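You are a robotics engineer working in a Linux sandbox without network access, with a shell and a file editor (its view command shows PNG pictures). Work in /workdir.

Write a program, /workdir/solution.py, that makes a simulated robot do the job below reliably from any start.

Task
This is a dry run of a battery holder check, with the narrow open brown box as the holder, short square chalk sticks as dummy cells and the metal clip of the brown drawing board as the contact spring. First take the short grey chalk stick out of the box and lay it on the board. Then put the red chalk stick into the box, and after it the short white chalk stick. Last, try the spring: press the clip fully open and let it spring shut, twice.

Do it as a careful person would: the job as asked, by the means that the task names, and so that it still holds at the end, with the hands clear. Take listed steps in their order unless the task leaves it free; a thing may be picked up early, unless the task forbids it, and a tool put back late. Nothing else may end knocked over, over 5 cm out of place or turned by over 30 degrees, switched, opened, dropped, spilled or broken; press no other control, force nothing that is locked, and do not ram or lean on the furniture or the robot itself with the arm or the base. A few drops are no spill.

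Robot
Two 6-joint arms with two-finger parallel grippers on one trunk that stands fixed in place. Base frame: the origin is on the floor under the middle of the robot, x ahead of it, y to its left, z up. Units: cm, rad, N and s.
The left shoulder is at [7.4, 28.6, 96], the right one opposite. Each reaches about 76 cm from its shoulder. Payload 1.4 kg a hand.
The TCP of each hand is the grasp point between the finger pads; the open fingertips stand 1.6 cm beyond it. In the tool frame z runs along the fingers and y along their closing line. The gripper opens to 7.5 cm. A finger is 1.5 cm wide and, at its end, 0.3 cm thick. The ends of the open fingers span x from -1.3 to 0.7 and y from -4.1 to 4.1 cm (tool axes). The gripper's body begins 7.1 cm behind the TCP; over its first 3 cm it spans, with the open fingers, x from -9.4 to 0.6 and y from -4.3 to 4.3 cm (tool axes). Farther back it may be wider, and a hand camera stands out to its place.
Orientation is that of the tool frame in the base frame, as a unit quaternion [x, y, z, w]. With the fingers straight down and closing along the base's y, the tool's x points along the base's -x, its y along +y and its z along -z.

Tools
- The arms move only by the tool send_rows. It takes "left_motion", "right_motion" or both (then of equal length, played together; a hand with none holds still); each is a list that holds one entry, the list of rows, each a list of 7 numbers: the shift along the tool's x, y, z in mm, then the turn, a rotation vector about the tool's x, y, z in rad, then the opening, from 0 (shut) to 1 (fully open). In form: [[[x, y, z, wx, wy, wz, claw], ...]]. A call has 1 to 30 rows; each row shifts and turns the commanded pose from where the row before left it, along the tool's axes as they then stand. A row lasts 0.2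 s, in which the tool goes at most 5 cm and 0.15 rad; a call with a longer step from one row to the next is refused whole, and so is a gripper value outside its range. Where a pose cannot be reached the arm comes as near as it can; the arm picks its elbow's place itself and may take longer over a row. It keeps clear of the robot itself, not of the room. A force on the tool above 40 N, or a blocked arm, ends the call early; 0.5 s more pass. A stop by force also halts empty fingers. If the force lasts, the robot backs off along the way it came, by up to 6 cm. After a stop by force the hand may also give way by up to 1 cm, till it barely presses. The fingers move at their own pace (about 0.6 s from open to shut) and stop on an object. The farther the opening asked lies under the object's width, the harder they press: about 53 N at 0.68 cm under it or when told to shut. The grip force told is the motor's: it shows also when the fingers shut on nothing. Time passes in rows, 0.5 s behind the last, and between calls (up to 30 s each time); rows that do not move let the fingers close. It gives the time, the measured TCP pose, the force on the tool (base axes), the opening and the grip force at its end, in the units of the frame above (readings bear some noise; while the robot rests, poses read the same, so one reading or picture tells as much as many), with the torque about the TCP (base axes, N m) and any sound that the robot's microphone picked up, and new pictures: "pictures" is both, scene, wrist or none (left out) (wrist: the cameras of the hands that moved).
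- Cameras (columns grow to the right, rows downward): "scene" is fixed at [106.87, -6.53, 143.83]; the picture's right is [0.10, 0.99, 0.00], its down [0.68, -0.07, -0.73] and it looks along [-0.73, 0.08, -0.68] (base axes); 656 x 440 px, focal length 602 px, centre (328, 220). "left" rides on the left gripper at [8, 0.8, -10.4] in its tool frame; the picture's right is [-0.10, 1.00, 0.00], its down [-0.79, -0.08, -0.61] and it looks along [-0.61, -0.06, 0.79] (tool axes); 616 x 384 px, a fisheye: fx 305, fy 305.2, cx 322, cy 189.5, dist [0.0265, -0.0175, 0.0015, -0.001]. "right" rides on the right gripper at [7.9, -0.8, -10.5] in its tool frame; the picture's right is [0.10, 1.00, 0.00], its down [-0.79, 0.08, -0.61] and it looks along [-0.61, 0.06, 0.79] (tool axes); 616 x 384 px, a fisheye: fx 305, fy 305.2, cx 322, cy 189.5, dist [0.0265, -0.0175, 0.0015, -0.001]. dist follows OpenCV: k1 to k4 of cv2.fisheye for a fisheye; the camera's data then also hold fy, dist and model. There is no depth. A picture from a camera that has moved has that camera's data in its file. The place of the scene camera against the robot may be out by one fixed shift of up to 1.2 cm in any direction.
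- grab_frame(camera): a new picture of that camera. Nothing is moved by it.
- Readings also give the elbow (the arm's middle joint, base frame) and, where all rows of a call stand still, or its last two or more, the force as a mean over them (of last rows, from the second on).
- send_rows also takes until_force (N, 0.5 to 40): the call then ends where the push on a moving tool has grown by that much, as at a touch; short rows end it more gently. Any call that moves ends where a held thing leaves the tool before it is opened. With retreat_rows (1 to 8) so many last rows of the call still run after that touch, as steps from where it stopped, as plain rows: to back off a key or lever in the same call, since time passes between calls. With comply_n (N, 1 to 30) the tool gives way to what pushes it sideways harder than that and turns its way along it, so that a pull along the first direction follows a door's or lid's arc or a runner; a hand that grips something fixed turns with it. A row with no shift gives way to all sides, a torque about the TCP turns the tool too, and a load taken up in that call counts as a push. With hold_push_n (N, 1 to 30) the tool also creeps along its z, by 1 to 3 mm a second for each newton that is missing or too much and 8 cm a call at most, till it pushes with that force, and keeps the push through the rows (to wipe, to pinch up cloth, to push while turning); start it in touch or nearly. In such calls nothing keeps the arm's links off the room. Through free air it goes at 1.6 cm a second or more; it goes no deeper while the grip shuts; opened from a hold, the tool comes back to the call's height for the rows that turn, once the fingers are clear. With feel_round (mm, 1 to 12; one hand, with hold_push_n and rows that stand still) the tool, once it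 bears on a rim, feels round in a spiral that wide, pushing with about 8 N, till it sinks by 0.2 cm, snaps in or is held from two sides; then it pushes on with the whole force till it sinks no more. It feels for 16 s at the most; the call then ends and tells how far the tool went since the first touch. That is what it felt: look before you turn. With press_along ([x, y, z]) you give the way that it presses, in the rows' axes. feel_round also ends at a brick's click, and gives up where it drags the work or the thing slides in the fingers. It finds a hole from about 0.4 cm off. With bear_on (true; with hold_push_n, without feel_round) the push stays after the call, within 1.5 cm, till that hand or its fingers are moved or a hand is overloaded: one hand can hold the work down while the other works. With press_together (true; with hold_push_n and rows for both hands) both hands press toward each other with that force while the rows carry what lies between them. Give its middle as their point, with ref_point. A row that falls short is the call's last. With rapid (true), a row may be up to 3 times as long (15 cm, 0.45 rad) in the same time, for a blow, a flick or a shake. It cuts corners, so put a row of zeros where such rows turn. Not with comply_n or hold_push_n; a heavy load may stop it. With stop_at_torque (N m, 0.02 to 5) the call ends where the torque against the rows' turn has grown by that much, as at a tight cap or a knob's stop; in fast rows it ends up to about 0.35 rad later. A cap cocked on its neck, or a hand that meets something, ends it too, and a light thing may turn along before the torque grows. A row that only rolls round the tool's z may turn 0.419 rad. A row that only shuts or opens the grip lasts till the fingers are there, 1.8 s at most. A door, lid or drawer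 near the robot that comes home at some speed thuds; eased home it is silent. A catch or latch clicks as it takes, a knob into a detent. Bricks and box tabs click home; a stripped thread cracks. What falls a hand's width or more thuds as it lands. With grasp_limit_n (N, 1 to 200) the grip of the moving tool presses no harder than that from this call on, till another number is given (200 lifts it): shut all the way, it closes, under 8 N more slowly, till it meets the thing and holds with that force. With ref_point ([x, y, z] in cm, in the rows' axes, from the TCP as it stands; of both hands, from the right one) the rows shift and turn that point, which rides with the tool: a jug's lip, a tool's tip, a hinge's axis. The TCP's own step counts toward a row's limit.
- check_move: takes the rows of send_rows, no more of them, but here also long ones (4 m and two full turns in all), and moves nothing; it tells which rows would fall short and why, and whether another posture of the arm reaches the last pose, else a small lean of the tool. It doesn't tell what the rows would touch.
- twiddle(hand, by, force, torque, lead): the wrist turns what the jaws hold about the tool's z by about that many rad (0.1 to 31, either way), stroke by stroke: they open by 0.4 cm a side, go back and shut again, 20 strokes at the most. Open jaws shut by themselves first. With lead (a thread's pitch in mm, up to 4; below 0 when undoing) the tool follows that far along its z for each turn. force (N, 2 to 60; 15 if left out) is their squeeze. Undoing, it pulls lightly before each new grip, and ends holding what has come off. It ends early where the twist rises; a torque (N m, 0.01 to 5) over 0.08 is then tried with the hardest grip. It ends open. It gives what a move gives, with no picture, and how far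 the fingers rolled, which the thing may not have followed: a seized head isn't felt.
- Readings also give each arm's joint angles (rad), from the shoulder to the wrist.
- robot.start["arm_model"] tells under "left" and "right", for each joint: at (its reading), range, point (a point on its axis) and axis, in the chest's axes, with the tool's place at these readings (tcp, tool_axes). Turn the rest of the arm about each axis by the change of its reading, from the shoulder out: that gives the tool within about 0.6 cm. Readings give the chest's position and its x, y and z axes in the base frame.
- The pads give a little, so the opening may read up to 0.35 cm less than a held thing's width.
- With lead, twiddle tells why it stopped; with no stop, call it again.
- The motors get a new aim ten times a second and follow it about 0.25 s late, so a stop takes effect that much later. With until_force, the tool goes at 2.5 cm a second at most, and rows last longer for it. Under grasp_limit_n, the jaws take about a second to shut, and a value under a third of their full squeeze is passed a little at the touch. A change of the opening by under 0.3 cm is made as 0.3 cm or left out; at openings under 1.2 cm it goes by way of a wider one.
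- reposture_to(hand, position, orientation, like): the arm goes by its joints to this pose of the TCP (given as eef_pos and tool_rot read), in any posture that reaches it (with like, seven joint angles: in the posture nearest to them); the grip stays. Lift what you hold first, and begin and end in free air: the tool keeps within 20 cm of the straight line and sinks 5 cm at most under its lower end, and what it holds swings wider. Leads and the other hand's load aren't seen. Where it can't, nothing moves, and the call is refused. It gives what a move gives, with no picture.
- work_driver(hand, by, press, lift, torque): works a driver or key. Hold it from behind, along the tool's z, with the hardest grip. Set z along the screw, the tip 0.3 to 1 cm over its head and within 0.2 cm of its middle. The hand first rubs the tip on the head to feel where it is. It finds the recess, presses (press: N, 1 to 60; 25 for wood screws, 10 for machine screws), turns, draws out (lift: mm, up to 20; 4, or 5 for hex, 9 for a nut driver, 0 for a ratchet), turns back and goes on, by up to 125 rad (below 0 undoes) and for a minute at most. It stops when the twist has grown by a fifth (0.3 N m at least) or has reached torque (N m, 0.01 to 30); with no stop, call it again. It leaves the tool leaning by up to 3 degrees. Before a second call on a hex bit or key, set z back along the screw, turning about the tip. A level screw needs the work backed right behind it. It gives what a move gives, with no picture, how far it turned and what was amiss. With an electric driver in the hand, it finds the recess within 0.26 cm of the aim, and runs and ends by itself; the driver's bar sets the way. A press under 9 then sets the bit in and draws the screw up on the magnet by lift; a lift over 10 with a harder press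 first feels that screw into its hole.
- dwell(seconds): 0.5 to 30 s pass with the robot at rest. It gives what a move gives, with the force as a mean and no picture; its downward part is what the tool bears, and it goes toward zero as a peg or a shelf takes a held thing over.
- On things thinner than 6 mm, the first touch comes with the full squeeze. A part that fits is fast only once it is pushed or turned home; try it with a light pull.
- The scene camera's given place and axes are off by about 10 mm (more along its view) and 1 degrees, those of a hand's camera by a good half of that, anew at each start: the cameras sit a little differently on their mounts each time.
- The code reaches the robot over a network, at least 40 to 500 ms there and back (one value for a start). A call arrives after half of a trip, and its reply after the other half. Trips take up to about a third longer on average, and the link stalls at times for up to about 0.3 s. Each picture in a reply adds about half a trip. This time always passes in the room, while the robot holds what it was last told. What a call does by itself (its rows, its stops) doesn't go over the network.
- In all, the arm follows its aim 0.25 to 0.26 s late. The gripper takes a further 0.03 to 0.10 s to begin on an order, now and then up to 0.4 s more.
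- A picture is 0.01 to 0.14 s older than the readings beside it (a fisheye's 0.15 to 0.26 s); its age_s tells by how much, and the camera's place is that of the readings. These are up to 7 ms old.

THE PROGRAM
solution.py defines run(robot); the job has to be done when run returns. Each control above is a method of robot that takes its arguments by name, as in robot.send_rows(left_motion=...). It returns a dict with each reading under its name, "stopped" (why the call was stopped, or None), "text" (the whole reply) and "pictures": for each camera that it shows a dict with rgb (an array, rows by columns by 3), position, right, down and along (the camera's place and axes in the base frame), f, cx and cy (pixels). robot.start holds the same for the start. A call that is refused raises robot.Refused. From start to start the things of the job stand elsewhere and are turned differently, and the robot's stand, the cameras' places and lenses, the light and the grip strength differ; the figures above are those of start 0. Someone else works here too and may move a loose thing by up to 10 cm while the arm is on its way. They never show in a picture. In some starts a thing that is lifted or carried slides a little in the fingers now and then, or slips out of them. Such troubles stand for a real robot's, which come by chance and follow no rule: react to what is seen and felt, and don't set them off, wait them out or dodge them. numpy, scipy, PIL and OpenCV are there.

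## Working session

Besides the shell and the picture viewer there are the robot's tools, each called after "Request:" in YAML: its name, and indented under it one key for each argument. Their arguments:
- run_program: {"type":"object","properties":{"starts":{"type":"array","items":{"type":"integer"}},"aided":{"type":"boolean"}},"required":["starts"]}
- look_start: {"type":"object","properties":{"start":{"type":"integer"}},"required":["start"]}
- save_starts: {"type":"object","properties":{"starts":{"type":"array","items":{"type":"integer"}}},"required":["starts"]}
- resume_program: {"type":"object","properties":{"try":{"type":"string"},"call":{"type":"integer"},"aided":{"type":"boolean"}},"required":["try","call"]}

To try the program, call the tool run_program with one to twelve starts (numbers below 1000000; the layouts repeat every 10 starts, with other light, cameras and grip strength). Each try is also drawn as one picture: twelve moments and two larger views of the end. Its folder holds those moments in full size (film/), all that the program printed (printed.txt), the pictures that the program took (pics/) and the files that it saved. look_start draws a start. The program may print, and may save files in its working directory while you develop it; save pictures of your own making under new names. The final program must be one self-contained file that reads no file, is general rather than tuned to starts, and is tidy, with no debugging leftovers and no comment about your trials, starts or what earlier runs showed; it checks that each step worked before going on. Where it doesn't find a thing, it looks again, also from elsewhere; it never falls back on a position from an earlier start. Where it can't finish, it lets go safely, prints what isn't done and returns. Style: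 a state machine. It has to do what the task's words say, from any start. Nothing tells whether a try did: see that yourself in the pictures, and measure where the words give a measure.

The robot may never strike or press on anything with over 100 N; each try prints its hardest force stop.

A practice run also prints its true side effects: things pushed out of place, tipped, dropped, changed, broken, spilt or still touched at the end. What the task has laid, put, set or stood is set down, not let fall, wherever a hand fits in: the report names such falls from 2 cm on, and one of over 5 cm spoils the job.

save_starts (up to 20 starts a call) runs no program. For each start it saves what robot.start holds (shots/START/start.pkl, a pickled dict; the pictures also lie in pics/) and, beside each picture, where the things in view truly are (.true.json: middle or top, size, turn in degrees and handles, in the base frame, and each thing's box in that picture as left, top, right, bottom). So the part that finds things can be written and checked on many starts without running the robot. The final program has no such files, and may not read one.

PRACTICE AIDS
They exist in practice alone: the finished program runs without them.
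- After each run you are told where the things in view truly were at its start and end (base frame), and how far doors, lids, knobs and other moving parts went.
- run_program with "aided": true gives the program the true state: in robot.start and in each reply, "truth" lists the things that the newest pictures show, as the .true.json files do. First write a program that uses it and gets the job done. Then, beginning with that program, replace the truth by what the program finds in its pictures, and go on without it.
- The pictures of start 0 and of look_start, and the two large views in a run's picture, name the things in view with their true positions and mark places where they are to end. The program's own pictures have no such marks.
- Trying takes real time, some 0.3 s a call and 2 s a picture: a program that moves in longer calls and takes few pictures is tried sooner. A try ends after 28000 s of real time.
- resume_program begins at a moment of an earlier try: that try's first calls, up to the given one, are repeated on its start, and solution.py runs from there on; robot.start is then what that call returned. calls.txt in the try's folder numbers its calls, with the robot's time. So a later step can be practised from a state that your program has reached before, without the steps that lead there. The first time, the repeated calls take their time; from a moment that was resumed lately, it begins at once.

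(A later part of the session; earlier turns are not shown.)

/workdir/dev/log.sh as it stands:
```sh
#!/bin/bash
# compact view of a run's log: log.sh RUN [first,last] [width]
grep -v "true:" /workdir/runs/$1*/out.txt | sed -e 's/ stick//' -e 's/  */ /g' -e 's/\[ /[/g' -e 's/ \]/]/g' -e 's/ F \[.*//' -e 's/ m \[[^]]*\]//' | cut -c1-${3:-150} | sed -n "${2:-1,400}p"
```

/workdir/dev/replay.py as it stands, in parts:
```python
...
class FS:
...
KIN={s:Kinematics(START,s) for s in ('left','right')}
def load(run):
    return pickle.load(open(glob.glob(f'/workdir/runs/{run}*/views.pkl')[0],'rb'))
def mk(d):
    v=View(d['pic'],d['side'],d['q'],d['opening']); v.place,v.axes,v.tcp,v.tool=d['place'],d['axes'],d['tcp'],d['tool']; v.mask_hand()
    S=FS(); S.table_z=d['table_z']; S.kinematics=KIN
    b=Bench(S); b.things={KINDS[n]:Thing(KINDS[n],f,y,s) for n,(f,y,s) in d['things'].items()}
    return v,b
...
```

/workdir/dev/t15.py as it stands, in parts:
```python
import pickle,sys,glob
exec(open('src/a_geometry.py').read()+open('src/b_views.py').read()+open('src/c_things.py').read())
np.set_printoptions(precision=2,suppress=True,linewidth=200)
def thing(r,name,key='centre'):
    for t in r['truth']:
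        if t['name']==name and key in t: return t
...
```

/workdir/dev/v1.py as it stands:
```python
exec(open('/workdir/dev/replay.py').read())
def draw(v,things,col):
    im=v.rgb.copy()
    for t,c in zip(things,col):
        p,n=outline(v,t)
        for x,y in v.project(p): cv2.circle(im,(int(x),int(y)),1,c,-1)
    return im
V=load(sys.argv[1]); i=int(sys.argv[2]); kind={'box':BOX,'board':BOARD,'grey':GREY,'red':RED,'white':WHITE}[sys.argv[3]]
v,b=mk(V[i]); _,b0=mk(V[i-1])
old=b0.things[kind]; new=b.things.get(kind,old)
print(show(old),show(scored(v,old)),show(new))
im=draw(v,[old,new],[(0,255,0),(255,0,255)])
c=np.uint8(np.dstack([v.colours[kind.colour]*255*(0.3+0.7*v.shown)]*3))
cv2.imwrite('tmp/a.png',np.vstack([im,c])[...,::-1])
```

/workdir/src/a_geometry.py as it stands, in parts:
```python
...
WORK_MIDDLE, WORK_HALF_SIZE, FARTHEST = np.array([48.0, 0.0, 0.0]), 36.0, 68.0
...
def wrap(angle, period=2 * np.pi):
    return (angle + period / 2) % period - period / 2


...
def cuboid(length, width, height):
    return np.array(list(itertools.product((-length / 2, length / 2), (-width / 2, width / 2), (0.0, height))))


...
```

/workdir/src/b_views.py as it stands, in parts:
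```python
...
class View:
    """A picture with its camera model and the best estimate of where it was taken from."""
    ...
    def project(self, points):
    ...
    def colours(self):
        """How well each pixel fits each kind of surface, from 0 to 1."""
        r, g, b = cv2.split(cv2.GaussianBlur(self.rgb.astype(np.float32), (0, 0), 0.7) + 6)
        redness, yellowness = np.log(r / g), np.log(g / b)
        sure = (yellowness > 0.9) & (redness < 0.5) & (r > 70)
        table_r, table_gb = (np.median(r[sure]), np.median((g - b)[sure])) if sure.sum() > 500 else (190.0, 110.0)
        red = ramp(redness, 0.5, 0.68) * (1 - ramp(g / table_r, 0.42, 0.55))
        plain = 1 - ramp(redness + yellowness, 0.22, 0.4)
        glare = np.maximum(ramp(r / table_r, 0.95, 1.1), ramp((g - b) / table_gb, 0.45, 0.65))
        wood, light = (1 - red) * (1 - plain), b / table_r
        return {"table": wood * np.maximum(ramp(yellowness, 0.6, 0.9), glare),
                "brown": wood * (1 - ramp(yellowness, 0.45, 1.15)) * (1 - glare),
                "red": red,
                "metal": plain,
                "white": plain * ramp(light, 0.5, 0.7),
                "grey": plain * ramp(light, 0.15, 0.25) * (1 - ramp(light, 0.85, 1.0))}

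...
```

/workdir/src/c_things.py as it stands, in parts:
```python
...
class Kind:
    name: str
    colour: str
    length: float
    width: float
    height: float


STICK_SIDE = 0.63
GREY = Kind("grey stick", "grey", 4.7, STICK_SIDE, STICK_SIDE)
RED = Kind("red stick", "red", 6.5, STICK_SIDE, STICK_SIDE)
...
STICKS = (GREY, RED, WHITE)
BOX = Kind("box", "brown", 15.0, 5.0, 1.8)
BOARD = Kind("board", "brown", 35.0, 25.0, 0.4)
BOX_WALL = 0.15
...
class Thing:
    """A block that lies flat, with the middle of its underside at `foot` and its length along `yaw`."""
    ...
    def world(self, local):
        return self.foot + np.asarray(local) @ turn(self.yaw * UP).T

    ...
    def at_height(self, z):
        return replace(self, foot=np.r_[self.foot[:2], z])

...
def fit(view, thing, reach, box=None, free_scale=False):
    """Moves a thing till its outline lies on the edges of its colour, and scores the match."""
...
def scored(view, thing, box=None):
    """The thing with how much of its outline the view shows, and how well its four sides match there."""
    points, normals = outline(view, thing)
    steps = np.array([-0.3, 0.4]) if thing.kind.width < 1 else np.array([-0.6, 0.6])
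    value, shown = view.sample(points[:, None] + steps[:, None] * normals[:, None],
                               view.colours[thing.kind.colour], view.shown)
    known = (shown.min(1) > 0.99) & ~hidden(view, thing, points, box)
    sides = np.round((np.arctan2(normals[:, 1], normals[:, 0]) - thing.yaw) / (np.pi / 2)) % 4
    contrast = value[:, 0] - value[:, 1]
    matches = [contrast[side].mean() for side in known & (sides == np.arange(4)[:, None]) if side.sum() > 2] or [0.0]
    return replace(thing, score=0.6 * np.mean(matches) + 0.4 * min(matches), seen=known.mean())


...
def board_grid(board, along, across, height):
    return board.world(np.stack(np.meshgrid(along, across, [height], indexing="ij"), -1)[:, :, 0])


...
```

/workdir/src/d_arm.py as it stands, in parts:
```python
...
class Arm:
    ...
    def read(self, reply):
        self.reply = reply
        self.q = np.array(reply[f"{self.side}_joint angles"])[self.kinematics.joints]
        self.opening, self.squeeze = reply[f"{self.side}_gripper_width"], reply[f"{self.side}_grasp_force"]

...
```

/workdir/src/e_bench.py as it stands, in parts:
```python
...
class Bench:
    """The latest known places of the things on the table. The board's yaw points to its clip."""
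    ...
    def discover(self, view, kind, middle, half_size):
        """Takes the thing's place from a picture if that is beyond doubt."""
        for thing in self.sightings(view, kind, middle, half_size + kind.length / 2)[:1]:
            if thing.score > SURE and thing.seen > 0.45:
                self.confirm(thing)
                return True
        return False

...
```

View /workdir/tmp/a.png

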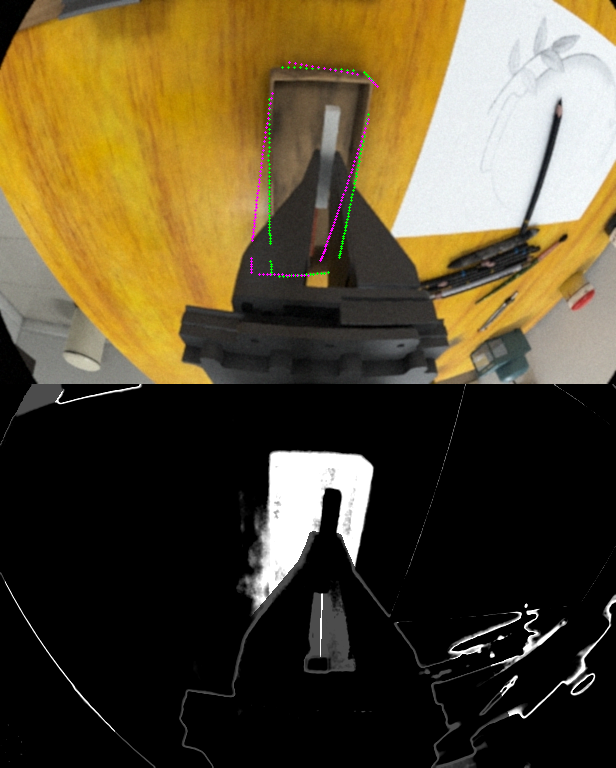

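```bash
cd /workdir; dev/log.sh 035_start6 1,400 130 | grep -n -A32 "^review" | head -70
```

```text
73:review white t149 tip [49.95 -10.92 7.12] w 7.5 0.1 hpr [23.29 0. 0.]
74- review boar 38.7 20.2 y94 s0.80 v0.77 box 52.8 -13.5 y90 s1.00 v1.00 grey 39.5 13.7 y54 s0.85 v1.00 red 52.9 -17.0 y90 s0.95 v0.9
75-choose_step white t154 tip [24.96 -39.98 20.81] w 7.5 0.0 hpr [0. 0. 0.]
76-find_clip white t154 tip [24.96 -39.98 20.81] w 7.5 0.0 hpr [0. 0. 0.]
77- look#27 t157 [29.4 38.56 14.82] err [-0.09 -0.02 -0.18] tz 76.22 | boar 38.7 20.2 y94 s0.80 v0.77 | box 52.8 -13.5 y90 s1.00 v1.0
78- look#28 t161 [33.87 38.31 10.49] err [-0.36 -0.29 -0.51] tz 76.22 | boar 38.7 20.2 y94 s0.80 v0.77 | box 52.8 -13.5 y90 s1.00 v1.
79- look#29 t167 [38.59 36.86 7.91] err [-0.16 -0.19 -0.08] tz 76.23 | boar 37.7 19.1 y92 s0.99 v0.26 | box 52.8 -13.5 y90 s1.00 v1.0
80- look#30 t171 [31.26 42.29 12.05] err [0.05 0.05 0.06] tz 76.24 | boar 37.6 19.2 y93 s0.94 v0.29 | box 52.8 -13.5 y90 s1.00 v1.00 
81- look#31 t176 [36.58 36.48 5.31] err [-0.23 0.08 0.04] tz 76.22 | boar 37.6 19.2 y93 s0.94 v0.29 | box 52.8 -13.5 y90 s1.00 v1.00 
82- !! Setback('the board is not where it was')
83-recover white t176 tip [36.58 36.48 5.31] w 0.0 42.5 hpr [92.65 0. 0.]
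84-choose_step white t178 tip [36.54 36.46 7.13] w 0.0 43.3 hpr [92.65 0. 0.]
85-find_clip white t178 tip [36.54 36.46 7.13] w 0.0 43.3 hpr [92.65 0. 0.]
86- look#32 t186 [31.75 22.11 17.56] err [-0.22 -0.12 0.04] tz 76.21 | box 52.8 -13.5 y90 s1.00 v1.00 | grey 39.5 12.9 y53 s0.85 v1.0
87- look#33 t190 [33.43 16.04 17.48] err [0.07 0.37 -0.04] tz 76.18 | box 52.8 -13.5 y90 s1.00 v1.00 | grey 39.7 13.4 y53 s0.98 v1.00
88- look#34 t196 [36.99 36.93 4.68] err [-0.43 -0.13 -0.57] tz 76.18 | box 52.8 -13.5 y90 s1.00 v1.00 | grey 39.7 13.4 y53 s0.98 v1.0
89-press_clip white t196 tip [36.99 36.93 4.68] w 0.0 43.1 hpr [93.74 0. 0.]
90- press 8.0 [17.43 0.27 3.17] 0.0 [1.3 -0.4 7.5]
91- press 11.0 [17.42 0.3 3.13] 0.0 [0.5 -0.2 11.9]
92- press 14.0 [17.54 0.35 2.96] 0.09 [-0.6 -0.4 11.8]
93- press 17.0 [17.93 0.37 2.29] 0.75 [-0.6 -0.7 11.9]
94- press 20.0 [18.12 0.38 1.83] 1.26 [-1.1 -0.2 17.]
95- press 23.0 [18.2 0.36 1.82] 1.26 [-0.4 -1.1 22.3]
96- press 26.0 [18.1 0.49 1.74] 1.26 [0.2 -1.1 25.6]
97-release_clip white t214 tip [36.79 37.67 1.74] w 0.0 43.1 hpr [93.45 0. 0.]
98- look#35 t216 [37.22 36.58 6.] err [-0.1 -0.27 0.25] tz 76.18 | box 52.8 -13.5 y90 s1.00 v1.00 | grey 39.7 13.4 y53 s0.98 v1.00 | 
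99- released 1.17
100-choose_step white t216 tip [37.22 36.58 6.] w 0.0 43.0 hpr [93.45 0. 0.]
101-find_clip white t216 tip [37.22 36.58 6.] w 0.0 43.0 hpr [93.45 0. 0.]
102- look#36 t219 [37.29 36.75 5.32] err [-0.05 -0.08 0.06] tz 76.17 | box 52.8 -13.5 y90 s1.00 v1.00 | grey 39.7 13.4 y53 s0.98 v1.00
103-press_clip white t219 tip [37.29 36.75 5.32] w 0.0 43.2 hpr [93.47 0. 0.]
104- press 8.0 [17.24 0.21 3.19] 0.0 [-0.7 0.6 8.7]
105- press 11.0 [17.3 0.22 3.17] 0.0 [0.2 -0.3 10.7]
--
115:review white t239 tip [37.53 36.57 5.95] w 0.0 43.1 hpr [93.41 0. 0.]
116- review box 52.7 -13.7 y90 s1.00 v1.00 grey 39.5 13.5 y54 s0.83 v1.00 red 52.9 -17.2 y90 s0.95 v0.92 whit 52.5 -9.9 y89 s0.88 v1.0
117-choose_step white t244 tip [25.1 39.95 20.93] w 7.5 0.0 hpr [0. 0. 0.]
118-finish white t244 tip [25.1 39.95 20.93] w 7.5 0.0 hpr [0. 0. 0.]
```

```bash
cd /workdir; grep -A1 "look#31\|look#30" runs/035_start6/out.txt | grep true | cut -c1-400; python dev/v1.py 035_start6 31 board; cp tmp/a.png tmp/b.png;  python dev/v1.py 035_start6 27 board; python -c "
import cv2,numpy as np
cv2.imwrite('tmp/a.png',np.hstack([cv2.imread('tmp/b.png'),cv2.imread('tmp/a.png')]))"
```

```text
      true: grey [39.7, 12.8, 76.7] y53.0 t0 | sang [53.1, -17.4, 76.5] y90.0 t0 | whit [52.9, -10.4, 76.5] y90.0 t0 | draw [38.9, 19.4, 76.9] y4.0 t0 | will [53.0, -14.1, 76.9] y-90.0 t0
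      true: grey [39.7, 12.8, 76.7] y53.0 t0 | sang [53.1, -17.4, 76.5] y90.0 t0 | whit [52.9, -10.4, 76.5] y90.0 t0 | draw [38.9, 19.4, 76.9] y4.0 t0 | will [53.0, -14.1, 76.9] y-90.0 t0
boar 37.61 19.17 y93 s0.94 v0.00 boar 37.61 19.17 y93 s0.38 v0.20 boar 37.61 19.17 y93 s0.94 v0.00
boar 38.77 20.24 y94 s1.00 v0.00 boar 38.77 20.24 y94 s0.07 v0.60 boar 38.67 20.23 y94 s0.80 v0.00
```

View /workdir/tmp/a.png

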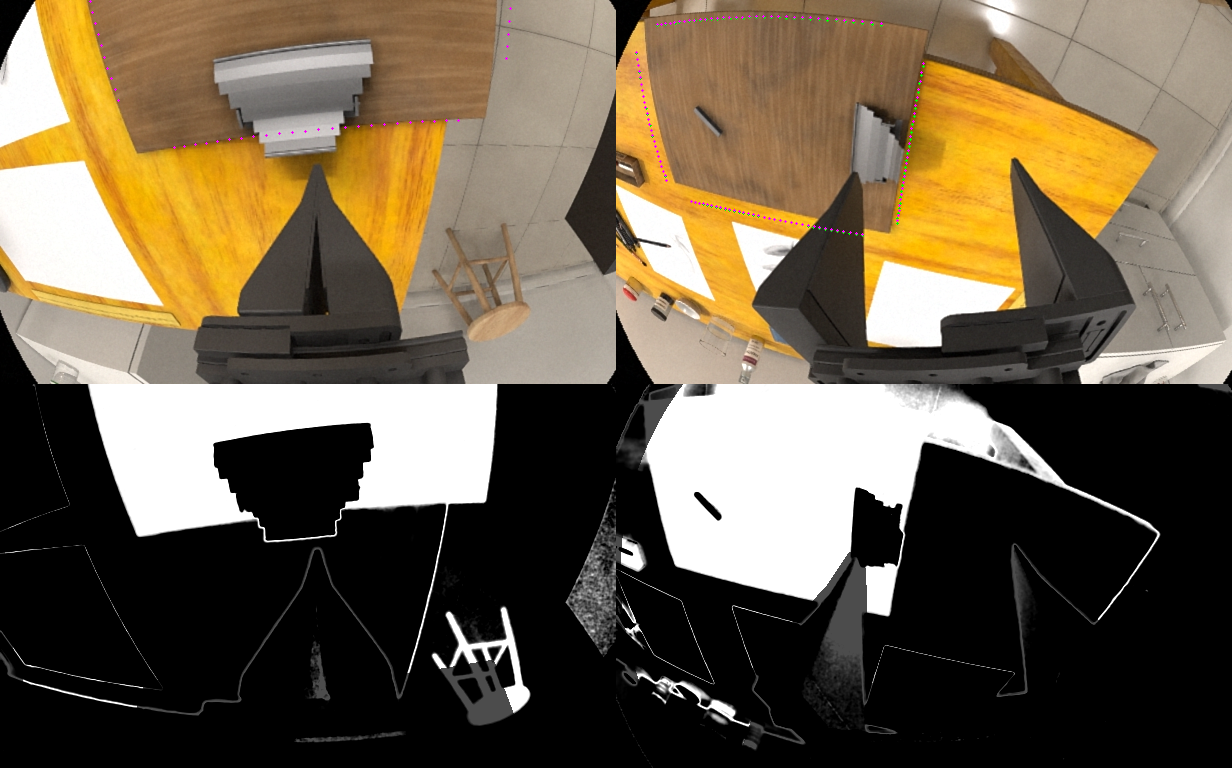

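```bash
cd /workdir; cp -r src /tmp/src_ctx4; python - <<'EOF'
import re
p='src/c_things.py'; s=open(p).read()
s=s.replace('''    height: float


STICK_SIDE''','''    height: float
    slack: float = 0.4  # how far its outline may be off and still count as a match


STICK_SIDE''')
s=s.replace('Kind("box", "brown", 15.0, 5.0, 1.8)','Kind("box", "brown", 15.0, 5.0, 1.8, slack=0.6)').replace('Kind("board", "brown", 35.0, 25.0, 0.4)','Kind("board", "brown", 35.0, 25.0, 0.4, slack=1.0)')
s=s.replace('''    steps = np.array([-0.3, 0.4]) if thing.kind.width < 1 else np.array([-0.6, 0.6])
''','''    steps = np.array([-min(thing.kind.slack, thing.kind.width / 2), thing.kind.slack])
''')
open(p,'w').write(s)
EOF
cat > dev/v2.py <<'EOF'
exec(open('/workdir/dev/replay.py').read())
import os
rows=[]
for run in sorted(os.listdir('runs')):
    if run[:3] not in ('029','030','034','035'): continue
    V=load(run)
    for i in range(4,len(V)):
        v,b=mk(V[i]); _,b0=mk(V[i-1])
        tr=[t for t in V[i]['truth'] if t['name'].startswith('will')]
        if BOX not in b0.things or not tr: continue
        old=b0.things[BOX].at_height(V[i]['table_z'])
        if np.linalg.norm((old.foot-v.place)[:2])>27.5: continue
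        ty=np.radians(tr[0]['yaw'])
        med=np.median([x['things']['box'][0] for x in V[4:] if 'box' in x['things']],axis=0)
        good=replace(old,foot=np.r_[med[:2]+np.random.randn(2)*0.15,old.foot[2]],yaw=ty+np.random.randn()*0.01)
        r=[]
        for reach in (0.3,0.42,0.6,1.2):
            f=fit(v,good,reach); r+=[np.degrees(wrap(f.yaw-ty,np.pi)),np.linalg.norm((f.foot-med)[:2]),f.score,f.seen]
        rows.append(r)
        if abs(r[12])>2.5 or abs(r[0])>2.5 or r[13]>0.5: print(run,i,V[i]['held'],np.array(r))
R=np.array(rows); ok=R[:,15]>0.3
print(len(R)); print(np.percentile(np.abs(R[ok]),[50,90,99],axis=0))
EOF
python dev/v2.py
```

```text
029_start0 9 None [-3.7   0.07  0.88  0.26 -3.66  0.06  0.88  0.26 -3.82  0.06  0.89  0.26 -3.84  0.06  0.89  0.26]
029_start0 10 red stick [-2.89  0.13  0.88  0.32 -3.04  0.13  0.88  0.32 -3.13  0.13  0.88  0.32 -2.8   0.13  0.89  0.32]
029_start0 11 red stick [-0.44  0.32  0.82  0.63 -0.43  0.32  0.82  0.63 -0.42  0.31  0.82  0.63 -0.43  0.79  0.79  0.64]
029_start0 16 white stick [-0.19  0.22  0.47  0.5  -3.17  0.42  0.56  0.52 -3.09  0.41  0.55  0.51 -3.05  0.41  0.55  0.51]
030_start1 7 grey stick [-7.76  0.48  0.    0.   -7.55  0.48  0.    0.   -8.13  0.5   0.    0.   -7.74  0.54  0.    0.  ]
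030_start1 8 None [-3.04  0.51  0.65  0.23 -0.35  0.78  0.66  0.22 -0.32  0.79  0.64  0.22 -0.92  0.85  0.64  0.22]
030_start1 11 red stick [2.95 0.04 0.91 0.16 2.8  0.05 0.91 0.16 2.67 0.04 0.91 0.16 2.99 0.04 0.91 0.16]
030_start1 17 white stick [-0.14  0.1   0.34  0.49 -0.47  0.13  0.35  0.49 -2.65  0.32  0.35  0.5  -8.84  0.83  0.37  0.56]
030_start1 22 None [6.69 0.35 0.25 0.61 6.61 0.36 0.25 0.61 6.33 0.36 0.25 0.61 6.47 0.36 0.25 0.61]
030_start1 23 None [2.21 0.73 0.25 1.   1.91 0.76 0.25 1.   1.93 0.86 0.24 1.   2.01 2.2  0.32 1.  ]
030_start1 24 None [2.43 0.95 0.26 1.   2.08 0.95 0.26 1.   2.27 1.09 0.23 1.   2.56 3.05 0.99 1.  ]
030_start1 25 None [2.09 0.76 0.25 1.   2.24 0.76 0.25 1.   2.35 0.77 0.25 1.   2.4  1.6  0.14 1.  ]
030_start1 26 None [2.62 0.96 0.25 1.   2.67 1.01 0.23 1.   2.45 1.08 0.23 1.   2.92 3.   0.99 1.  ]
030_start3 4 None [0.43 0.87 0.82 0.93 0.61 0.87 0.82 0.93 0.6  0.88 0.82 0.93 0.62 0.89 0.82 0.93]
030_start3 6 grey stick [-1.92  0.22  0.28  0.26 -1.89  0.22  0.28  0.26  0.44  0.75  0.45  0.26  0.2   0.77  0.45  0.26]
030_start3 7 None [-3.81  0.56  0.91  0.48 -3.94  0.58  0.91  0.48 -3.82  0.55  0.91  0.48 -3.86  0.55  0.91  0.48]
030_start3 8 None [2.98 0.27 0.84 0.68 2.91 0.27 0.84 0.68 2.94 0.27 0.84 0.68 2.97 0.28 0.84 0.68]
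030_start3 9 None [2.49 0.24 0.94 0.51 2.96 0.24 0.93 0.51 3.25 0.27 0.93 0.51 3.14 0.27 0.93 0.51]
030_start3 16 white stick [-0.71  0.21  0.29  0.49 -0.59  0.2   0.29  0.48 -6.09  0.67  0.36  0.5  -6.23  0.68  0.36  0.5 ]
030_start3 17 None [2.05 0.53 0.72 0.89 1.95 0.53 0.73 0.89 2.   0.54 0.72 0.89 1.99 0.54 0.73 0.89]
030_start3 18 None [1.2  0.56 0.88 0.93 1.28 0.56 0.88 0.93 1.26 0.56 0.88 0.93 1.33 0.56 0.88 0.93]
030_start4 15 None [ 0.54  0.2   0.94  0.16  0.49  0.2   0.94  0.16 -4.61  0.07  0.95  0.18 -4.68  0.08  0.95  0.18]
030_start4 17 None [-2.75  0.08  0.98  0.25 -2.82  0.09  0.98  0.25 -2.72  0.09  0.98  0.25 -2.98  0.08  0.98  0.24]
034_start2 4 None [0.48 0.54 0.96 0.87 0.25 0.54 0.96 0.87 0.23 0.54 0.96 0.87 0.28 0.54 0.96 0.87]
034_start2 6 None [-0.09  0.53  0.96  0.86  0.22  0.52  0.96  0.86  0.2   0.52  0.96  0.86  0.04  0.51  0.95  0.86]
034_start2 12 red stick [2.43 0.24 0.98 0.15 2.57 0.25 0.99 0.15 2.33 0.25 0.98 0.15 2.7  0.23 0.99 0.15]
034_start2 21 None [2.18 0.53 0.78 0.47 2.71 0.57 0.78 0.47 3.47 0.63 0.79 0.5  7.45 0.91 0.66 0.51]
034_start2 23 None [0.93 0.55 0.6  0.52 1.   0.54 0.6  0.52 0.88 0.55 0.6  0.52 1.06 0.54 0.6  0.52]
034_start2 24 None [1.07 0.6  0.64 0.58 1.2  0.6  0.63 0.57 1.14 0.61 0.64 0.58 0.99 0.61 0.63 0.57]
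034_start2 25 None [1.18 0.62 0.64 0.58 0.75 0.69 0.65 0.58 0.7  0.68 0.65 0.58 0.78 0.69 0.65 0.58]
034_start2 26 None [0.82 0.69 0.65 0.6  0.71 0.76 0.66 0.6  0.67 0.77 0.66 0.6  0.73 0.77 0.66 0.6 ]
034_start4 8 None [-2.95  0.09  0.99  0.18 -2.95  0.09  0.98  0.18 -3.17  0.1   0.98  0.18 -3.18  0.1   0.98  0.18]
034_start4 11 red stick [-2.98  0.02  0.98  0.23 -3.15  0.01  0.98  0.23 -3.08  0.02  0.98  0.23 -2.88  0.02  0.97  0.23]
035_start5 10 None [-2.86  0.12  0.96  0.38 -3.13  0.1   0.96  0.38 -4.07  0.04  0.96  0.38 -4.44  0.03  0.96  0.38]
035_start5 14 red stick [-0.1   0.18  0.93  0.64 -0.19  0.19  0.94  0.64 -0.22  0.59  0.94  0.64 -0.24  0.64  0.94  0.64]
035_start5 17 None [ 6.65  0.2   0.15  0.09 -4.05  0.18  0.96  0.08 -3.67  0.22  0.96  0.08 -2.25  0.34  0.96  0.08]
035_start5 18 white stick [-5.69  0.11  0.94  0.12 -6.33  0.15  0.93  0.12 -6.92  0.19  0.94  0.12 -7.59  0.25  0.94  0.12]
035_start5 19 white stick [-2.17  0.21  0.84  0.45 -6.95  0.58  0.86  0.48 -7.77  0.62  0.88  0.49 -7.71  0.62  0.88  0.49]
035_start5 21 white stick [-0.61  0.06  0.85  0.46 -5.02  0.42  0.89  0.49 -7.5   0.59  0.9   0.5  -7.39  0.59  0.9   0.5 ]
035_start5 23 white stick [-1.97  0.17  0.85  0.47 -6.61  0.53  0.89  0.5  -7.33  0.57  0.9   0.5  -7.2   0.57  0.9   0.5 ]
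035_start5 24 white stick [-4.85  0.4   0.92  0.48 -6.87  0.54  0.91  0.5  -7.28  0.57  0.91  0.5  -7.2   0.57  0.91  0.5 ]
035_start5 26 white stick [-7.08  0.53  0.9   0.49 -7.41  0.56  0.91  0.5  -7.51  0.57  0.91  0.5  -7.58  0.58  0.91  0.5 ]
035_start5 28 white stick [-1.67  0.1   0.84  0.47 -7.76  0.57  0.91  0.51 -7.7   0.57  0.9   0.51 -7.74  0.58  0.91  0.51]
035_start5 31 white stick [-1.06  0.06  0.83  0.46 -1.86  0.12  0.84  0.46 -7.68  0.58  0.88  0.49 -7.94  0.59  0.88  0.49]
035_start7 7 None [-2.97  0.1   0.91  0.32 -3.37  0.12  0.91  0.32 -3.71  0.14  0.92  0.32 -4.18  0.18  0.92  0.32]
035_start7 16 white stick [-4.06  0.33  0.88  0.42 -4.34  0.35  0.87  0.43 -4.5   0.36  0.87  0.43 -5.29  0.42  0.88  0.42]
035_start7 18 white stick [-5.55  0.38  0.93  0.46 -5.43  0.37  0.93  0.46 -5.59  0.38  0.93  0.46 -5.67  0.38  0.93  0.46]
035_start7 20 white stick [-5.73  0.35  0.92  0.49 -5.61  0.34  0.92  0.49 -5.52  0.34  0.92  0.49 -6.35  0.4   0.93  0.5 ]
035_start7 21 white stick [-5.58  0.32  0.93  0.48 -5.48  0.31  0.93  0.48 -5.63  0.33  0.93  0.48 -6.25  0.37  0.94  0.49]
035_start7 23 white stick [-4.52  0.2   0.89  0.45 -4.79  0.22  0.9   0.45 -4.69  0.22  0.9   0.45 -4.46  0.2   0.89  0.45]
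035_start7 25 white stick [-5.19  0.23  0.71  0.48 -5.46  0.26  0.71  0.48 -5.47  0.26  0.72  0.48 -5.47  0.25  0.72  0.48]
035_start7 28 white stick [-4.93  0.19  0.91  0.46 -5.03  0.19  0.91  0.46 -5.03  0.19  0.91  0.46 -5.27  0.22  0.91  0.46]
035_start7 30 white stick [-4.31  0.13  0.88  0.45 -4.42  0.13  0.88  0.45 -4.87  0.17  0.88  0.45 -5.53  0.22  0.9   0.45]
035_start7 32 white stick [-5.81  0.21  0.93  0.47 -5.88  0.22  0.93  0.47 -5.71  0.21  0.93  0.47 -6.38  0.26  0.94  0.48]
035_start9 4 None [-0.26  0.22  0.18  0.92  0.03  0.8   0.99  0.89  0.19  0.8   0.99  0.89  0.02  0.79  0.99  0.89]
035_start9 5 grey stick [0.28 0.58 0.98 0.93 0.39 0.58 0.98 0.93 0.47 0.58 0.98 0.93 0.2  0.57 0.98 0.93]
035_start9 6 grey stick [-0.36  0.24  0.94  0.2  -0.96  0.24  0.95  0.2  -3.65  0.55  0.84  0.22 -4.16  0.54  0.85  0.22]
035_start9 7 None [-3.23  0.41  0.97  0.47 -3.85  0.39  0.97  0.47 -3.7   0.4   0.97  0.47 -3.93  0.39  0.97  0.47]
035_start9 8 None [-3.86  0.7   0.95  0.55 -3.11  0.7   0.95  0.55 -1.92  0.7   0.96  0.54 -1.96  0.7   0.96  0.54]
035_start9 9 None [1.8  0.68 0.9  0.44 1.91 0.68 0.9  0.44 1.82 0.69 0.9  0.44 1.82 0.68 0.9  0.44]
035_start9 10 red stick [0.43 0.74 0.97 0.39 0.72 0.73 0.96 0.39 1.1  0.72 0.96 0.39 1.02 0.72 0.96 0.39]
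035_start9 13 None [ 0.08  0.57  0.96  0.26 -0.09  0.56  0.97  0.26 -0.56  0.55  0.97  0.26 -0.49  0.55  0.97  0.26]
035_start9 16 white stick [-5.31  0.27  0.82  0.51 -5.37  0.28  0.82  0.51 -5.48  0.29  0.82  0.51 -5.57  0.29  0.82  0.51]
035_start9 18 white stick [-5.95  0.28  0.84  0.48 -5.94  0.28  0.84  0.48 -5.94  0.28  0.84  0.48 -6.13  0.29  0.83  0.48]
035_start9 20 white stick [-5.37  0.24  0.86  0.48 -5.5   0.25  0.86  0.48 -5.7   0.26  0.86  0.48 -5.73  0.27  0.86  0.48]
035_start9 21 white stick [-4.07  0.14  0.85  0.48 -3.63  0.1   0.83  0.47 -4.02  0.13  0.85  0.48 -3.96  0.14  0.84  0.47]
035_start9 23 white stick [ 1.6   0.09  0.62  0.48  1.6   0.08  0.62  0.48 -5.69  0.55  0.84  0.51 -5.91  0.58  0.85  0.52]
035_start9 25 white stick [-4.62  0.51  0.83  0.47 -4.72  0.51  0.83  0.47 -4.87  0.52  0.83  0.47 -4.83  0.52  0.83  0.47]
035_start9 28 white stick [ 0.41  0.04  0.69  0.48 -4.18  0.49  0.79  0.45 -5.13  0.56  0.82  0.47 -5.11  0.56  0.82  0.47]
035_start9 30 white stick [ 0.41  0.03  0.71  0.48 -4.07  0.45  0.8   0.46 -4.72  0.52  0.83  0.47 -4.76  0.54  0.83  0.47]
035_start9 32 white stick [ 0.77  0.04  0.72  0.48 -4.78  0.52  0.84  0.48 -4.81  0.53  0.84  0.48 -4.85  0.53  0.84  0.48]
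242
[[0.6  0.15 0.95 0.68 0.66 0.17 0.95 0.68 0.64 0.18 0.95 0.68 0.64 0.19 0.95 0.68]
 [3.1  0.52 0.99 0.95 4.38 0.54 0.99 0.95 4.95 0.57 0.99 0.94 5.5  0.58 0.99 0.95]
 [5.99 0.87 1.   1.   6.97 0.87 1.   1.   7.68 0.89 1.   1.   7.75 2.24 1.   1.  ]]
```

```bash
cd /workdir; cat > dev/v3.py <<'EOF'
exec(open('/workdir/dev/replay.py').read())
L=[('035_start5',19),('035_start7',18),('035_start9',16),('030_start1',17),('030_start3',16),('029_start0',16)]
cols=[]
for run,i in L:
    v,b=mk(load(run)[i])
    r,g,bl=cv2.split(cv2.GaussianBlur(v.rgb.astype(np.float32),(0,0),0.7)+6)
    y=np.log(g/bl); re=np.log(r/g)
    s=np.s_[50:260,210:430]
    g3=lambda a:np.uint8(np.dstack([np.clip(a,0,1)*255]*3))
    cols.append(np.vstack([v.rgb[s],g3(v.colours['brown'])[s],cv2.applyColorMap(np.uint8(np.clip(y/1.6,0,1)*255),cv2.COLORMAP_JET)[s][...,::-1],cv2.applyColorMap(np.uint8(np.clip(re/0.6,0,1)*255),cv2.COLORMAP_JET)[s][...,::-1]]))
cv2.imwrite('tmp/a.png',np.hstack(cols)[...,::-1])
EOF
python dev/v3.py
```

```text
(no output)
```

View /workdir/tmp/a.png

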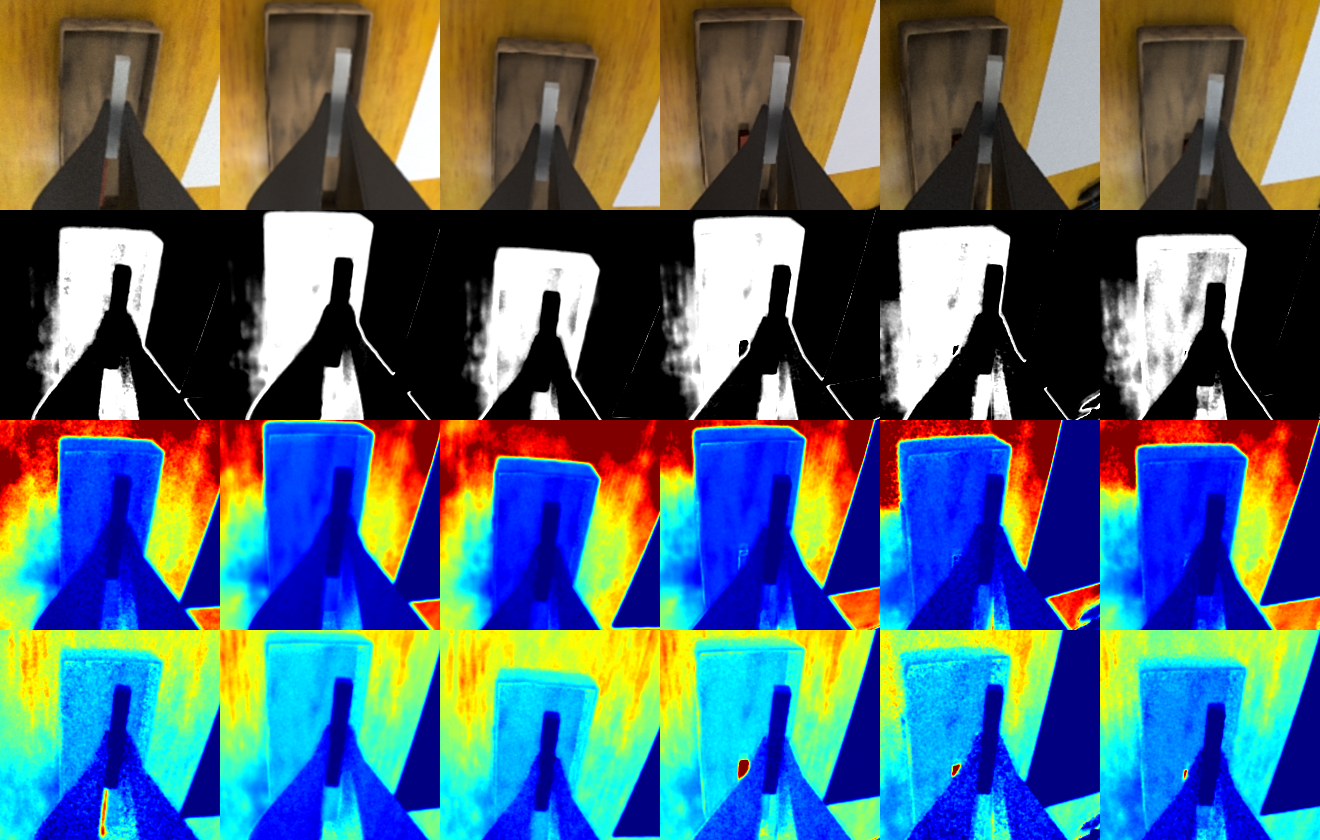

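```bash
cd /workdir; cat > dev/v4.py <<'EOF'
exec(open('/workdir/dev/replay.py').read())
import os
X=[]
for run in sorted(os.listdir('runs')):
    if run[:3] not in ('029','030','034','035') or run=='030_start4': continue
    V=load(run)
    for i in range(3,len(V)):
        if V[i]['side']!='right': continue
        v,b=mk(V[i])
        tr=[t for t in V[i]['truth'] if t['name'].startswith('will')]
        if BOX not in b.things or not tr: continue
        meds=[x['things']['box'][0] for x in V[4:] if 'box' in x['things'] and x['side']=='right']
        box=Thing(BOX,np.r_[np.median(meds,axis=0)[:2],V[i]['table_z']],np.radians(tr[0]['yaw']))
        r,g,bl=cv2.split(cv2.GaussianBlur(v.rgb.astype(np.float32),(0,0),0.7)+6)
        y=np.log(g/bl); re=np.log(r/g)
        sure=(y>0.9)&(re<0.5)&(r>70)
        if sure.sum()<500: continue
        tr_,tgb,trb=np.median(r[sure]),np.median((g-bl)[sure]),np.median((r-bl)[sure])
        def mask(t,grow):
            m=np.zeros(r.shape,np.uint8); k=t.kind
            c=t.world(cuboid(k.length+2*grow,k.width+2*grow,k.height))
            pts=np.concatenate([np.linspace(a,bb,12) for a in c for bb in c])
            cv2.fillConvexPoly(m,cv2.convexHull(np.int32(v.project(pts).clip(-2000,2000))),1); return m>0
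        wood=(v.colours['metal']<0.1)&(v.colours['red']<0.1)&(v.shown>0.99)
        wood=cv2.erode(np.uint8(wood),np.ones((5,5)))>0
        if np.linalg.norm((box.foot-v.place)[:2])>25: continue
        brd=mask(b.things[BOARD],1.5) if BOARD in b.things and np.linalg.norm((b.things[BOARD].foot-v.place)[:2])<30 else np.zeros(r.shape,bool)
        for lab,m in ((1,mask(box,-0.7)&wood),(0,mask(box,3)&~mask(box,0.9)&wood&~brd)):
            idx=np.nonzero(m); 
            if len(idx[0])<50: continue
            s=np.random.choice(len(idx[0]),min(1500,len(idx[0])),replace=False); idx=(idx[0][s],idx[1][s])
            X.append(np.c_[np.full(len(s),lab),r[idx]/tr_,(g-bl)[idx]/tgb,(r-bl)[idx]/trb,y[idx],re[idx],v.colours['brown'][idx]])
X=np.vstack(X); np.save('tmp/X.npy',X)
ims=[]
for a,b,ra,rb in ((1,2,1.4,1.2),(1,3,1.4,1.2),(1,4,1.4,1.6),(3,4,1.2,1.6)):
    im=np.zeros((320,320,3))
    for lab,ch in ((0,1),(1,2)):
        Z=X[X[:,0]==lab]; H=np.histogram2d(Z[:,b],Z[:,a],bins=320,range=[[0,rb],[0,ra]])[0]
        im[...,ch]=np.log1p(H)[::-1]/np.log1p(H.max())*400
    im=np.uint8(im.clip(0,255))
    for t in np.arange(0,1.6,0.2):
        cv2.line(im,(int(t/ra*320),0),(int(t/ra*320),320),(80,0,0)); cv2.line(im,(0,320-int(t/rb*320)),(320,320-int(t/rb*320)),(80,0,0))
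    ims.append(im)
cv2.imwrite('tmp/a.png',np.hstack(ims))
for lab in (0,1): Z=X[X[:,0]==lab]; print(lab,len(Z),np.mean(Z[:,6]>0.5)); print(np.percentile(Z[:,1:6],[0.3,1,5,50,95,99,99.7],axis=0))
EOF
python dev/v4.py
```

```text
0 255000 0.012047058823529412
[[0.4  0.17 0.23 0.31 0.16]
 [0.51 0.25 0.32 0.4  0.18]
 [0.7  0.65 0.71 0.86 0.21]
 [0.96 0.96 0.97 1.41 0.29]
 [1.08 1.16 1.14 2.01 0.39]
 [1.13 1.28 1.23 2.51 0.42]
 [1.16 1.36 1.29 2.89 0.43]]
1 246356 0.9954740294533114
[[0.14 0.05 0.07 0.21 0.13]
 [0.17 0.07 0.09 0.22 0.14]
 [0.27 0.1  0.14 0.24 0.16]
 [0.53 0.2  0.26 0.29 0.2 ]
 [0.72 0.28 0.35 0.43 0.28]
 [0.78 0.31 0.38 0.62 0.35]
 [0.81 0.34 0.41 1.   0.39]]
```

View /workdir/tmp/a.png

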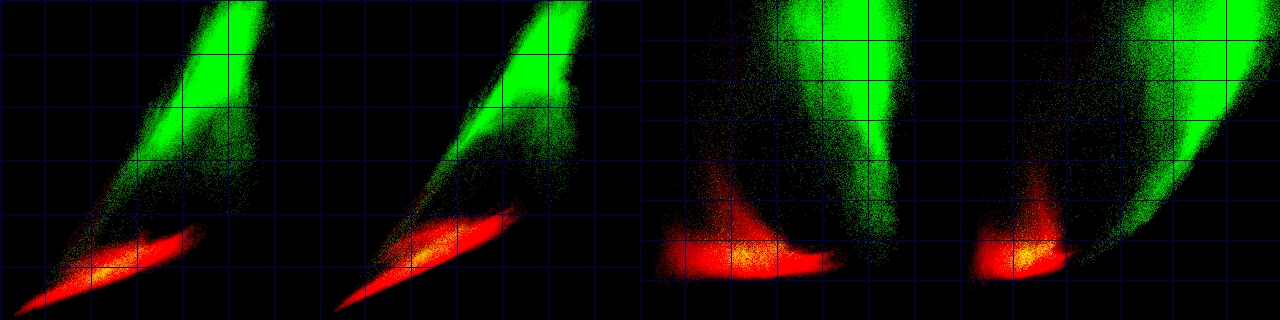

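```bash
cd /workdir; cat > dev/v5.py <<'EOF'
exec(open('/workdir/dev/replay.py').read())
import os
def feats(v):
    r,g,bl=cv2.split(cv2.GaussianBlur(v.rgb.astype(np.float32),(0,0),0.7)+6)
    y=np.log(g/bl); re=np.log(r/g)
    sure=(y>0.9)&(re<0.5)&(r>70)
    if sure.sum()<500: return None
    return np.dstack([r/np.median(r[sure]),(g-bl)/np.median((g-bl)[sure]),y])
def mask(v,t,grow):
    m=np.zeros(v.rgb.shape[:2],np.uint8); k=t.kind
    c=t.world(cuboid(k.length+2*grow,k.width+2*grow,k.height))
    pts=np.concatenate([np.linspace(a,bb,12) for a in c for bb in c])
    if k is BOARD:
        G=board_grid(t,np.arange(-15.5,11,0.1),np.arange(-10.5,10.5,0.1),0.4).reshape(-1,3)
        p=np.int32(v.project(G)); ok=(p>=0).all(1)&(p[:,0]<m.shape[1])&(p[:,1]<m.shape[0])&(((G-v.place)@v.axes)[:,2]>3); m[p[ok,1],p[ok,0]]=1; return m>0
    cv2.fillConvexPoly(m,cv2.convexHull(np.int32(v.project(pts).clip(-2000,2000))),1); return m>0
X={'wrist':[], 'scene':[], 'scenebox':[]}
for run in sorted(os.listdir('runs')):
    if run[:3] not in ('029','030','034','035') or run=='030_start4': continue
    V=load(run)
    for i in range(3,len(V)):
        v,b=mk(V[i]); F=feats(v)
        if F is None or BOARD not in b.things: continue
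        wood=cv2.erode(np.uint8((v.colours['metal']<0.1)&(v.shown>0.99)),np.ones((5,5)))>0
        Z=F[mask(v,b.things[BOARD],-2)&wood]
        if len(Z)>2000: X['wrist'].append(np.percentile(Z,[50,97],axis=0).ravel())
for n in range(20):
    st=pickle.load(open(f'shots/{n}/start.pkl','rb')); v=View(st['pictures']['scene']); F=feats(v)
    S=FS(); S.table_z=76; S.kinematics=KIN; b=Bench(S)
    for k,key in ((BOARD,'scene'),(BOX,'scenebox')):
        if b.discover(v,k,WORK_MIDDLE,WORK_HALF_SIZE):
            wood=cv2.erode(np.uint8(v.colours['metal']<0.1),np.ones((3,3)))>0
            Z=F[mask(v,b.things[k],-0.7)&wood]; X[key].append(np.percentile(Z,[50,97],axis=0).ravel())
for k,Z in X.items(): print(k,len(Z)); print(np.percentile(Z,[0,50,90,99,100],axis=0))
EOF
python dev/v5.py
```

```text
wrist 174
[[0.47 0.18 0.27 0.52 0.22 0.3 ]
 [0.58 0.23 0.32 0.66 0.27 0.37]
 [0.63 0.26 0.35 0.71 0.3  0.41]
 [0.69 0.29 0.41 0.74 0.32 0.45]
 [0.7  0.31 0.41 0.75 0.32 0.47]]
scene 19
[[0.57 0.21 0.29 0.61 0.25 0.34]
 [0.61 0.24 0.35 0.66 0.27 0.4 ]
 [0.65 0.27 0.38 0.7  0.29 0.43]
 [0.67 0.29 0.38 0.73 0.32 0.44]
 [0.67 0.29 0.38 0.73 0.32 0.44]]
scenebox 20
[[0.59 0.21 0.26 0.7  0.26 0.29]
 [0.66 0.24 0.3  0.78 0.3  0.37]
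 [0.68 0.26 0.33 0.82 0.33 0.43]
 [0.69 0.27 0.35 0.84 0.35 0.49]
 [0.69 0.27 0.35 0.84 0.35 0.5 ]]
```

```bash
cd /workdir; sed -i 's|glare = np.maximum(ramp(r / table_r, 0.95, 1.1), ramp((g - b) / table_gb, 0.45, 0.65))|glare = np.maximum(ramp(r / table_r, 0.8, 0.92), ramp((g - b) / table_gb, 0.35, 0.5))|' src/b_views.py; sed -i "s/if run\[:3\] not in ('029','030','034','035'): continue/if run[:3] not in ('029','034','035'): continue/; s/if abs(r\[12\])>2.5 or abs(r\[0\])>2.5 or r\[13\]>0.5/if abs(r[12])>2.5 or r[14]<0.7/" dev/v2.py; python dev/v2.py; python dev/v3.py
```

```text
029_start0 9 None [-4.46  0.02  0.89  0.26 -4.51  0.02  0.89  0.26 -4.35  0.03  0.89  0.26 -4.32  0.03  0.88  0.26]
029_start0 10 red stick [-2.88  0.13  0.88  0.32 -2.96  0.13  0.88  0.32 -3.12  0.13  0.88  0.32 -2.95  0.13  0.88  0.32]
034_start2 12 red stick [2.66 0.23 0.98 0.15 2.69 0.24 0.99 0.15 2.62 0.24 0.99 0.15 2.67 0.24 0.99 0.15]
034_start2 18 white stick [0.32 0.11 0.66 0.61 0.24 0.13 0.68 0.61 0.23 0.15 0.67 0.61 0.28 0.16 0.68 0.6 ]
034_start2 21 None [2.83 0.34 0.94 0.44 2.81 0.35 0.94 0.44 2.76 0.35 0.95 0.44 2.84 0.35 0.94 0.44]
034_start4 6 grey stick [0.32 0.21 0.   0.   0.32 0.21 0.   0.   0.32 0.21 0.   0.   0.32 0.21 0.   0.  ]
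034_start4 7 grey stick [0.82 0.09 0.   0.   0.82 0.09 0.   0.   0.82 0.09 0.   0.   0.82 0.09 0.   0.  ]
034_start4 8 None [-3.96  0.19  0.96  0.18 -4.31  0.21  0.95  0.18 -4.4   0.21  0.95  0.18 -4.1   0.2   0.96  0.18]
034_start4 10 None [-2.8   0.1   0.97  0.23 -2.84  0.08  0.97  0.23 -2.89  0.08  0.97  0.24 -2.95  0.07  0.97  0.24]
034_start4 11 red stick [-3.2   0.07  0.98  0.23 -3.21  0.07  0.98  0.23 -3.21  0.07  0.98  0.23 -3.06  0.07  0.98  0.23]
034_start4 13 None [-3.34  0.05  0.98  0.24 -2.96  0.07  0.97  0.24 -3.08  0.06  0.97  0.24 -3.32  0.05  0.98  0.24]
034_start4 14 red stick [-2.84  0.06  0.97  0.23 -2.84  0.07  0.97  0.23 -3.09  0.05  0.97  0.23 -2.94  0.07  0.97  0.24]
034_start4 17 None [-0.86  0.42  0.59  0.41 -0.89  0.42  0.59  0.41 -0.8   0.42  0.58  0.41 -0.87  0.41  0.61  0.41]
034_start4 20 None [ 0.17  0.33  0.57  0.44  0.36  0.31  0.57  0.44  0.31  0.34  0.54  0.44 -0.49  0.36  0.63  0.44]
034_start8 9 None [2.62 0.15 0.95 0.67 2.71 0.15 0.95 0.67 2.5  0.15 0.95 0.67 2.54 0.13 0.95 0.67]
035_start5 10 None [-4.53  0.04  0.95  0.38 -4.26  0.04  0.95  0.38 -4.47  0.04  0.95  0.38 -4.81  0.05  0.95  0.38]
035_start5 18 white stick [-6.41  0.21  0.94  0.12 -6.51  0.21  0.94  0.12 -6.65  0.22  0.94  0.12 -7.76  0.29  0.95  0.12]
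035_start6 6 grey stick [0.09 0.15 0.   0.   0.09 0.15 0.   0.   0.09 0.15 0.   0.   0.09 0.15 0.   0.  ]
035_start6 8 grey stick [-0.56  0.24  0.    0.   -0.56  0.24  0.    0.   -0.56  0.24  0.    0.   -0.56  0.24  0.    0.  ]
035_start6 9 grey stick [0.55 0.34 0.   0.   0.55 0.34 0.   0.   0.55 0.34 0.   0.   0.55 0.34 0.   0.  ]
035_start6 10 grey stick [0.34 0.16 0.   0.   0.34 0.16 0.   0.   0.34 0.16 0.   0.   0.34 0.16 0.   0.  ]
035_start6 11 grey stick [0.72 0.4  0.   0.   0.72 0.4  0.   0.   0.72 0.4  0.   0.   0.72 0.4  0.   0.  ]
035_start6 13 grey stick [-0.26  0.12  0.    0.   -0.26  0.12  0.    0.   -0.26  0.12  0.    0.   -0.26  0.12  0.    0.  ]
035_start6 14 grey stick [0.1  0.18 0.   0.   0.1  0.18 0.   0.   0.1  0.18 0.   0.   0.1  0.18 0.   0.  ]
035_start6 15 grey stick [-0.27  0.23  0.    0.   -0.27  0.23  0.    0.   -0.27  0.23  0.    0.   -0.27  0.23  0.    0.  ]
035_start6 16 None [-1.88  0.17  0.    0.   -1.97  0.17  0.    0.   -2.22  0.16  0.    0.   -2.07  0.17  0.    0.  ]
035_start6 18 None [1.39 0.23 0.47 0.53 1.44 0.23 0.47 0.53 1.36 0.23 0.47 0.53 1.36 0.23 0.48 0.53]
035_start6 19 red stick [1.05 0.26 0.46 0.64 1.02 0.25 0.47 0.63 1.18 0.24 0.46 0.64 0.88 0.24 0.49 0.63]
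035_start7 7 None [-1.96  0.27  0.8   0.31 -4.1   0.22  0.9   0.32 -4.26  0.23  0.91  0.32 -5.06  0.28  0.91  0.32]
035_start7 14 None [0.25 0.32 0.   0.   0.25 0.32 0.   0.   0.25 0.32 0.   0.   0.25 0.32 0.   0.  ]
035_start7 15 white stick [0.88 0.2  0.   0.   0.88 0.2  0.   0.   0.88 0.2  0.   0.   0.88 0.2  0.   0.  ]
035_start7 16 white stick [-2.86  0.26  1.    0.42 -2.92  0.26  1.    0.42 -2.78  0.25  1.    0.42 -2.9   0.26  1.    0.42]
035_start7 20 white stick [-2.57  0.15  0.99  0.47 -2.6   0.15  0.99  0.47 -2.6   0.15  0.99  0.47 -2.56  0.15  0.99  0.47]
035_start7 23 white stick [-2.67  0.09  1.    0.45 -2.71  0.09  1.    0.45 -2.73  0.09  1.    0.45 -2.82  0.1   1.    0.45]
035_start7 25 white stick [-3.06  0.09  0.67  0.47 -2.99  0.08  0.67  0.47 -3.    0.08  0.67  0.47 -3.    0.08  0.67  0.47]
035_start7 28 white stick [-2.45  0.05  1.    0.45 -2.45  0.05  1.    0.45 -2.51  0.05  1.    0.45 -2.52  0.05  1.    0.45]
035_start7 30 white stick [-2.7   0.05  1.    0.45 -2.78  0.05  1.    0.45 -2.71  0.05  1.    0.45 -2.78  0.05  1.    0.45]
035_start7 32 white stick [-2.52  0.04  1.    0.46 -2.55  0.04  1.    0.46 -2.58  0.04  1.    0.46 -2.64  0.03  1.    0.46]
035_start9 6 grey stick [-0.75  0.14  0.93  0.2  -0.86  0.13  0.93  0.2  -4.36  0.51  0.84  0.21 -4.55  0.49  0.84  0.21]
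035_start9 7 None [-1.15  0.28  0.93  0.47 -4.24  0.31  0.96  0.47 -4.15  0.32  0.96  0.47 -4.52  0.3   0.96  0.47]
035_start9 9 None [2.95 0.6  0.88 0.44 2.69 0.64 0.88 0.44 2.45 0.65 0.89 0.44 2.6  0.65 0.88 0.44]
186
[[0.68 0.13 0.97 0.66 0.68 0.13 0.97 0.66 0.71 0.13 0.97 0.66 0.67 0.14 0.97 0.66]
 [2.37 0.43 1.   0.92 2.44 0.44 1.   0.92 2.44 0.44 1.   0.92 2.47 0.49 1.   0.92]
 [3.78 0.73 1.   1.   4.25 0.75 1.   1.   4.21 0.76 1.   1.   4.66 0.76 1.   1.  ]]
```

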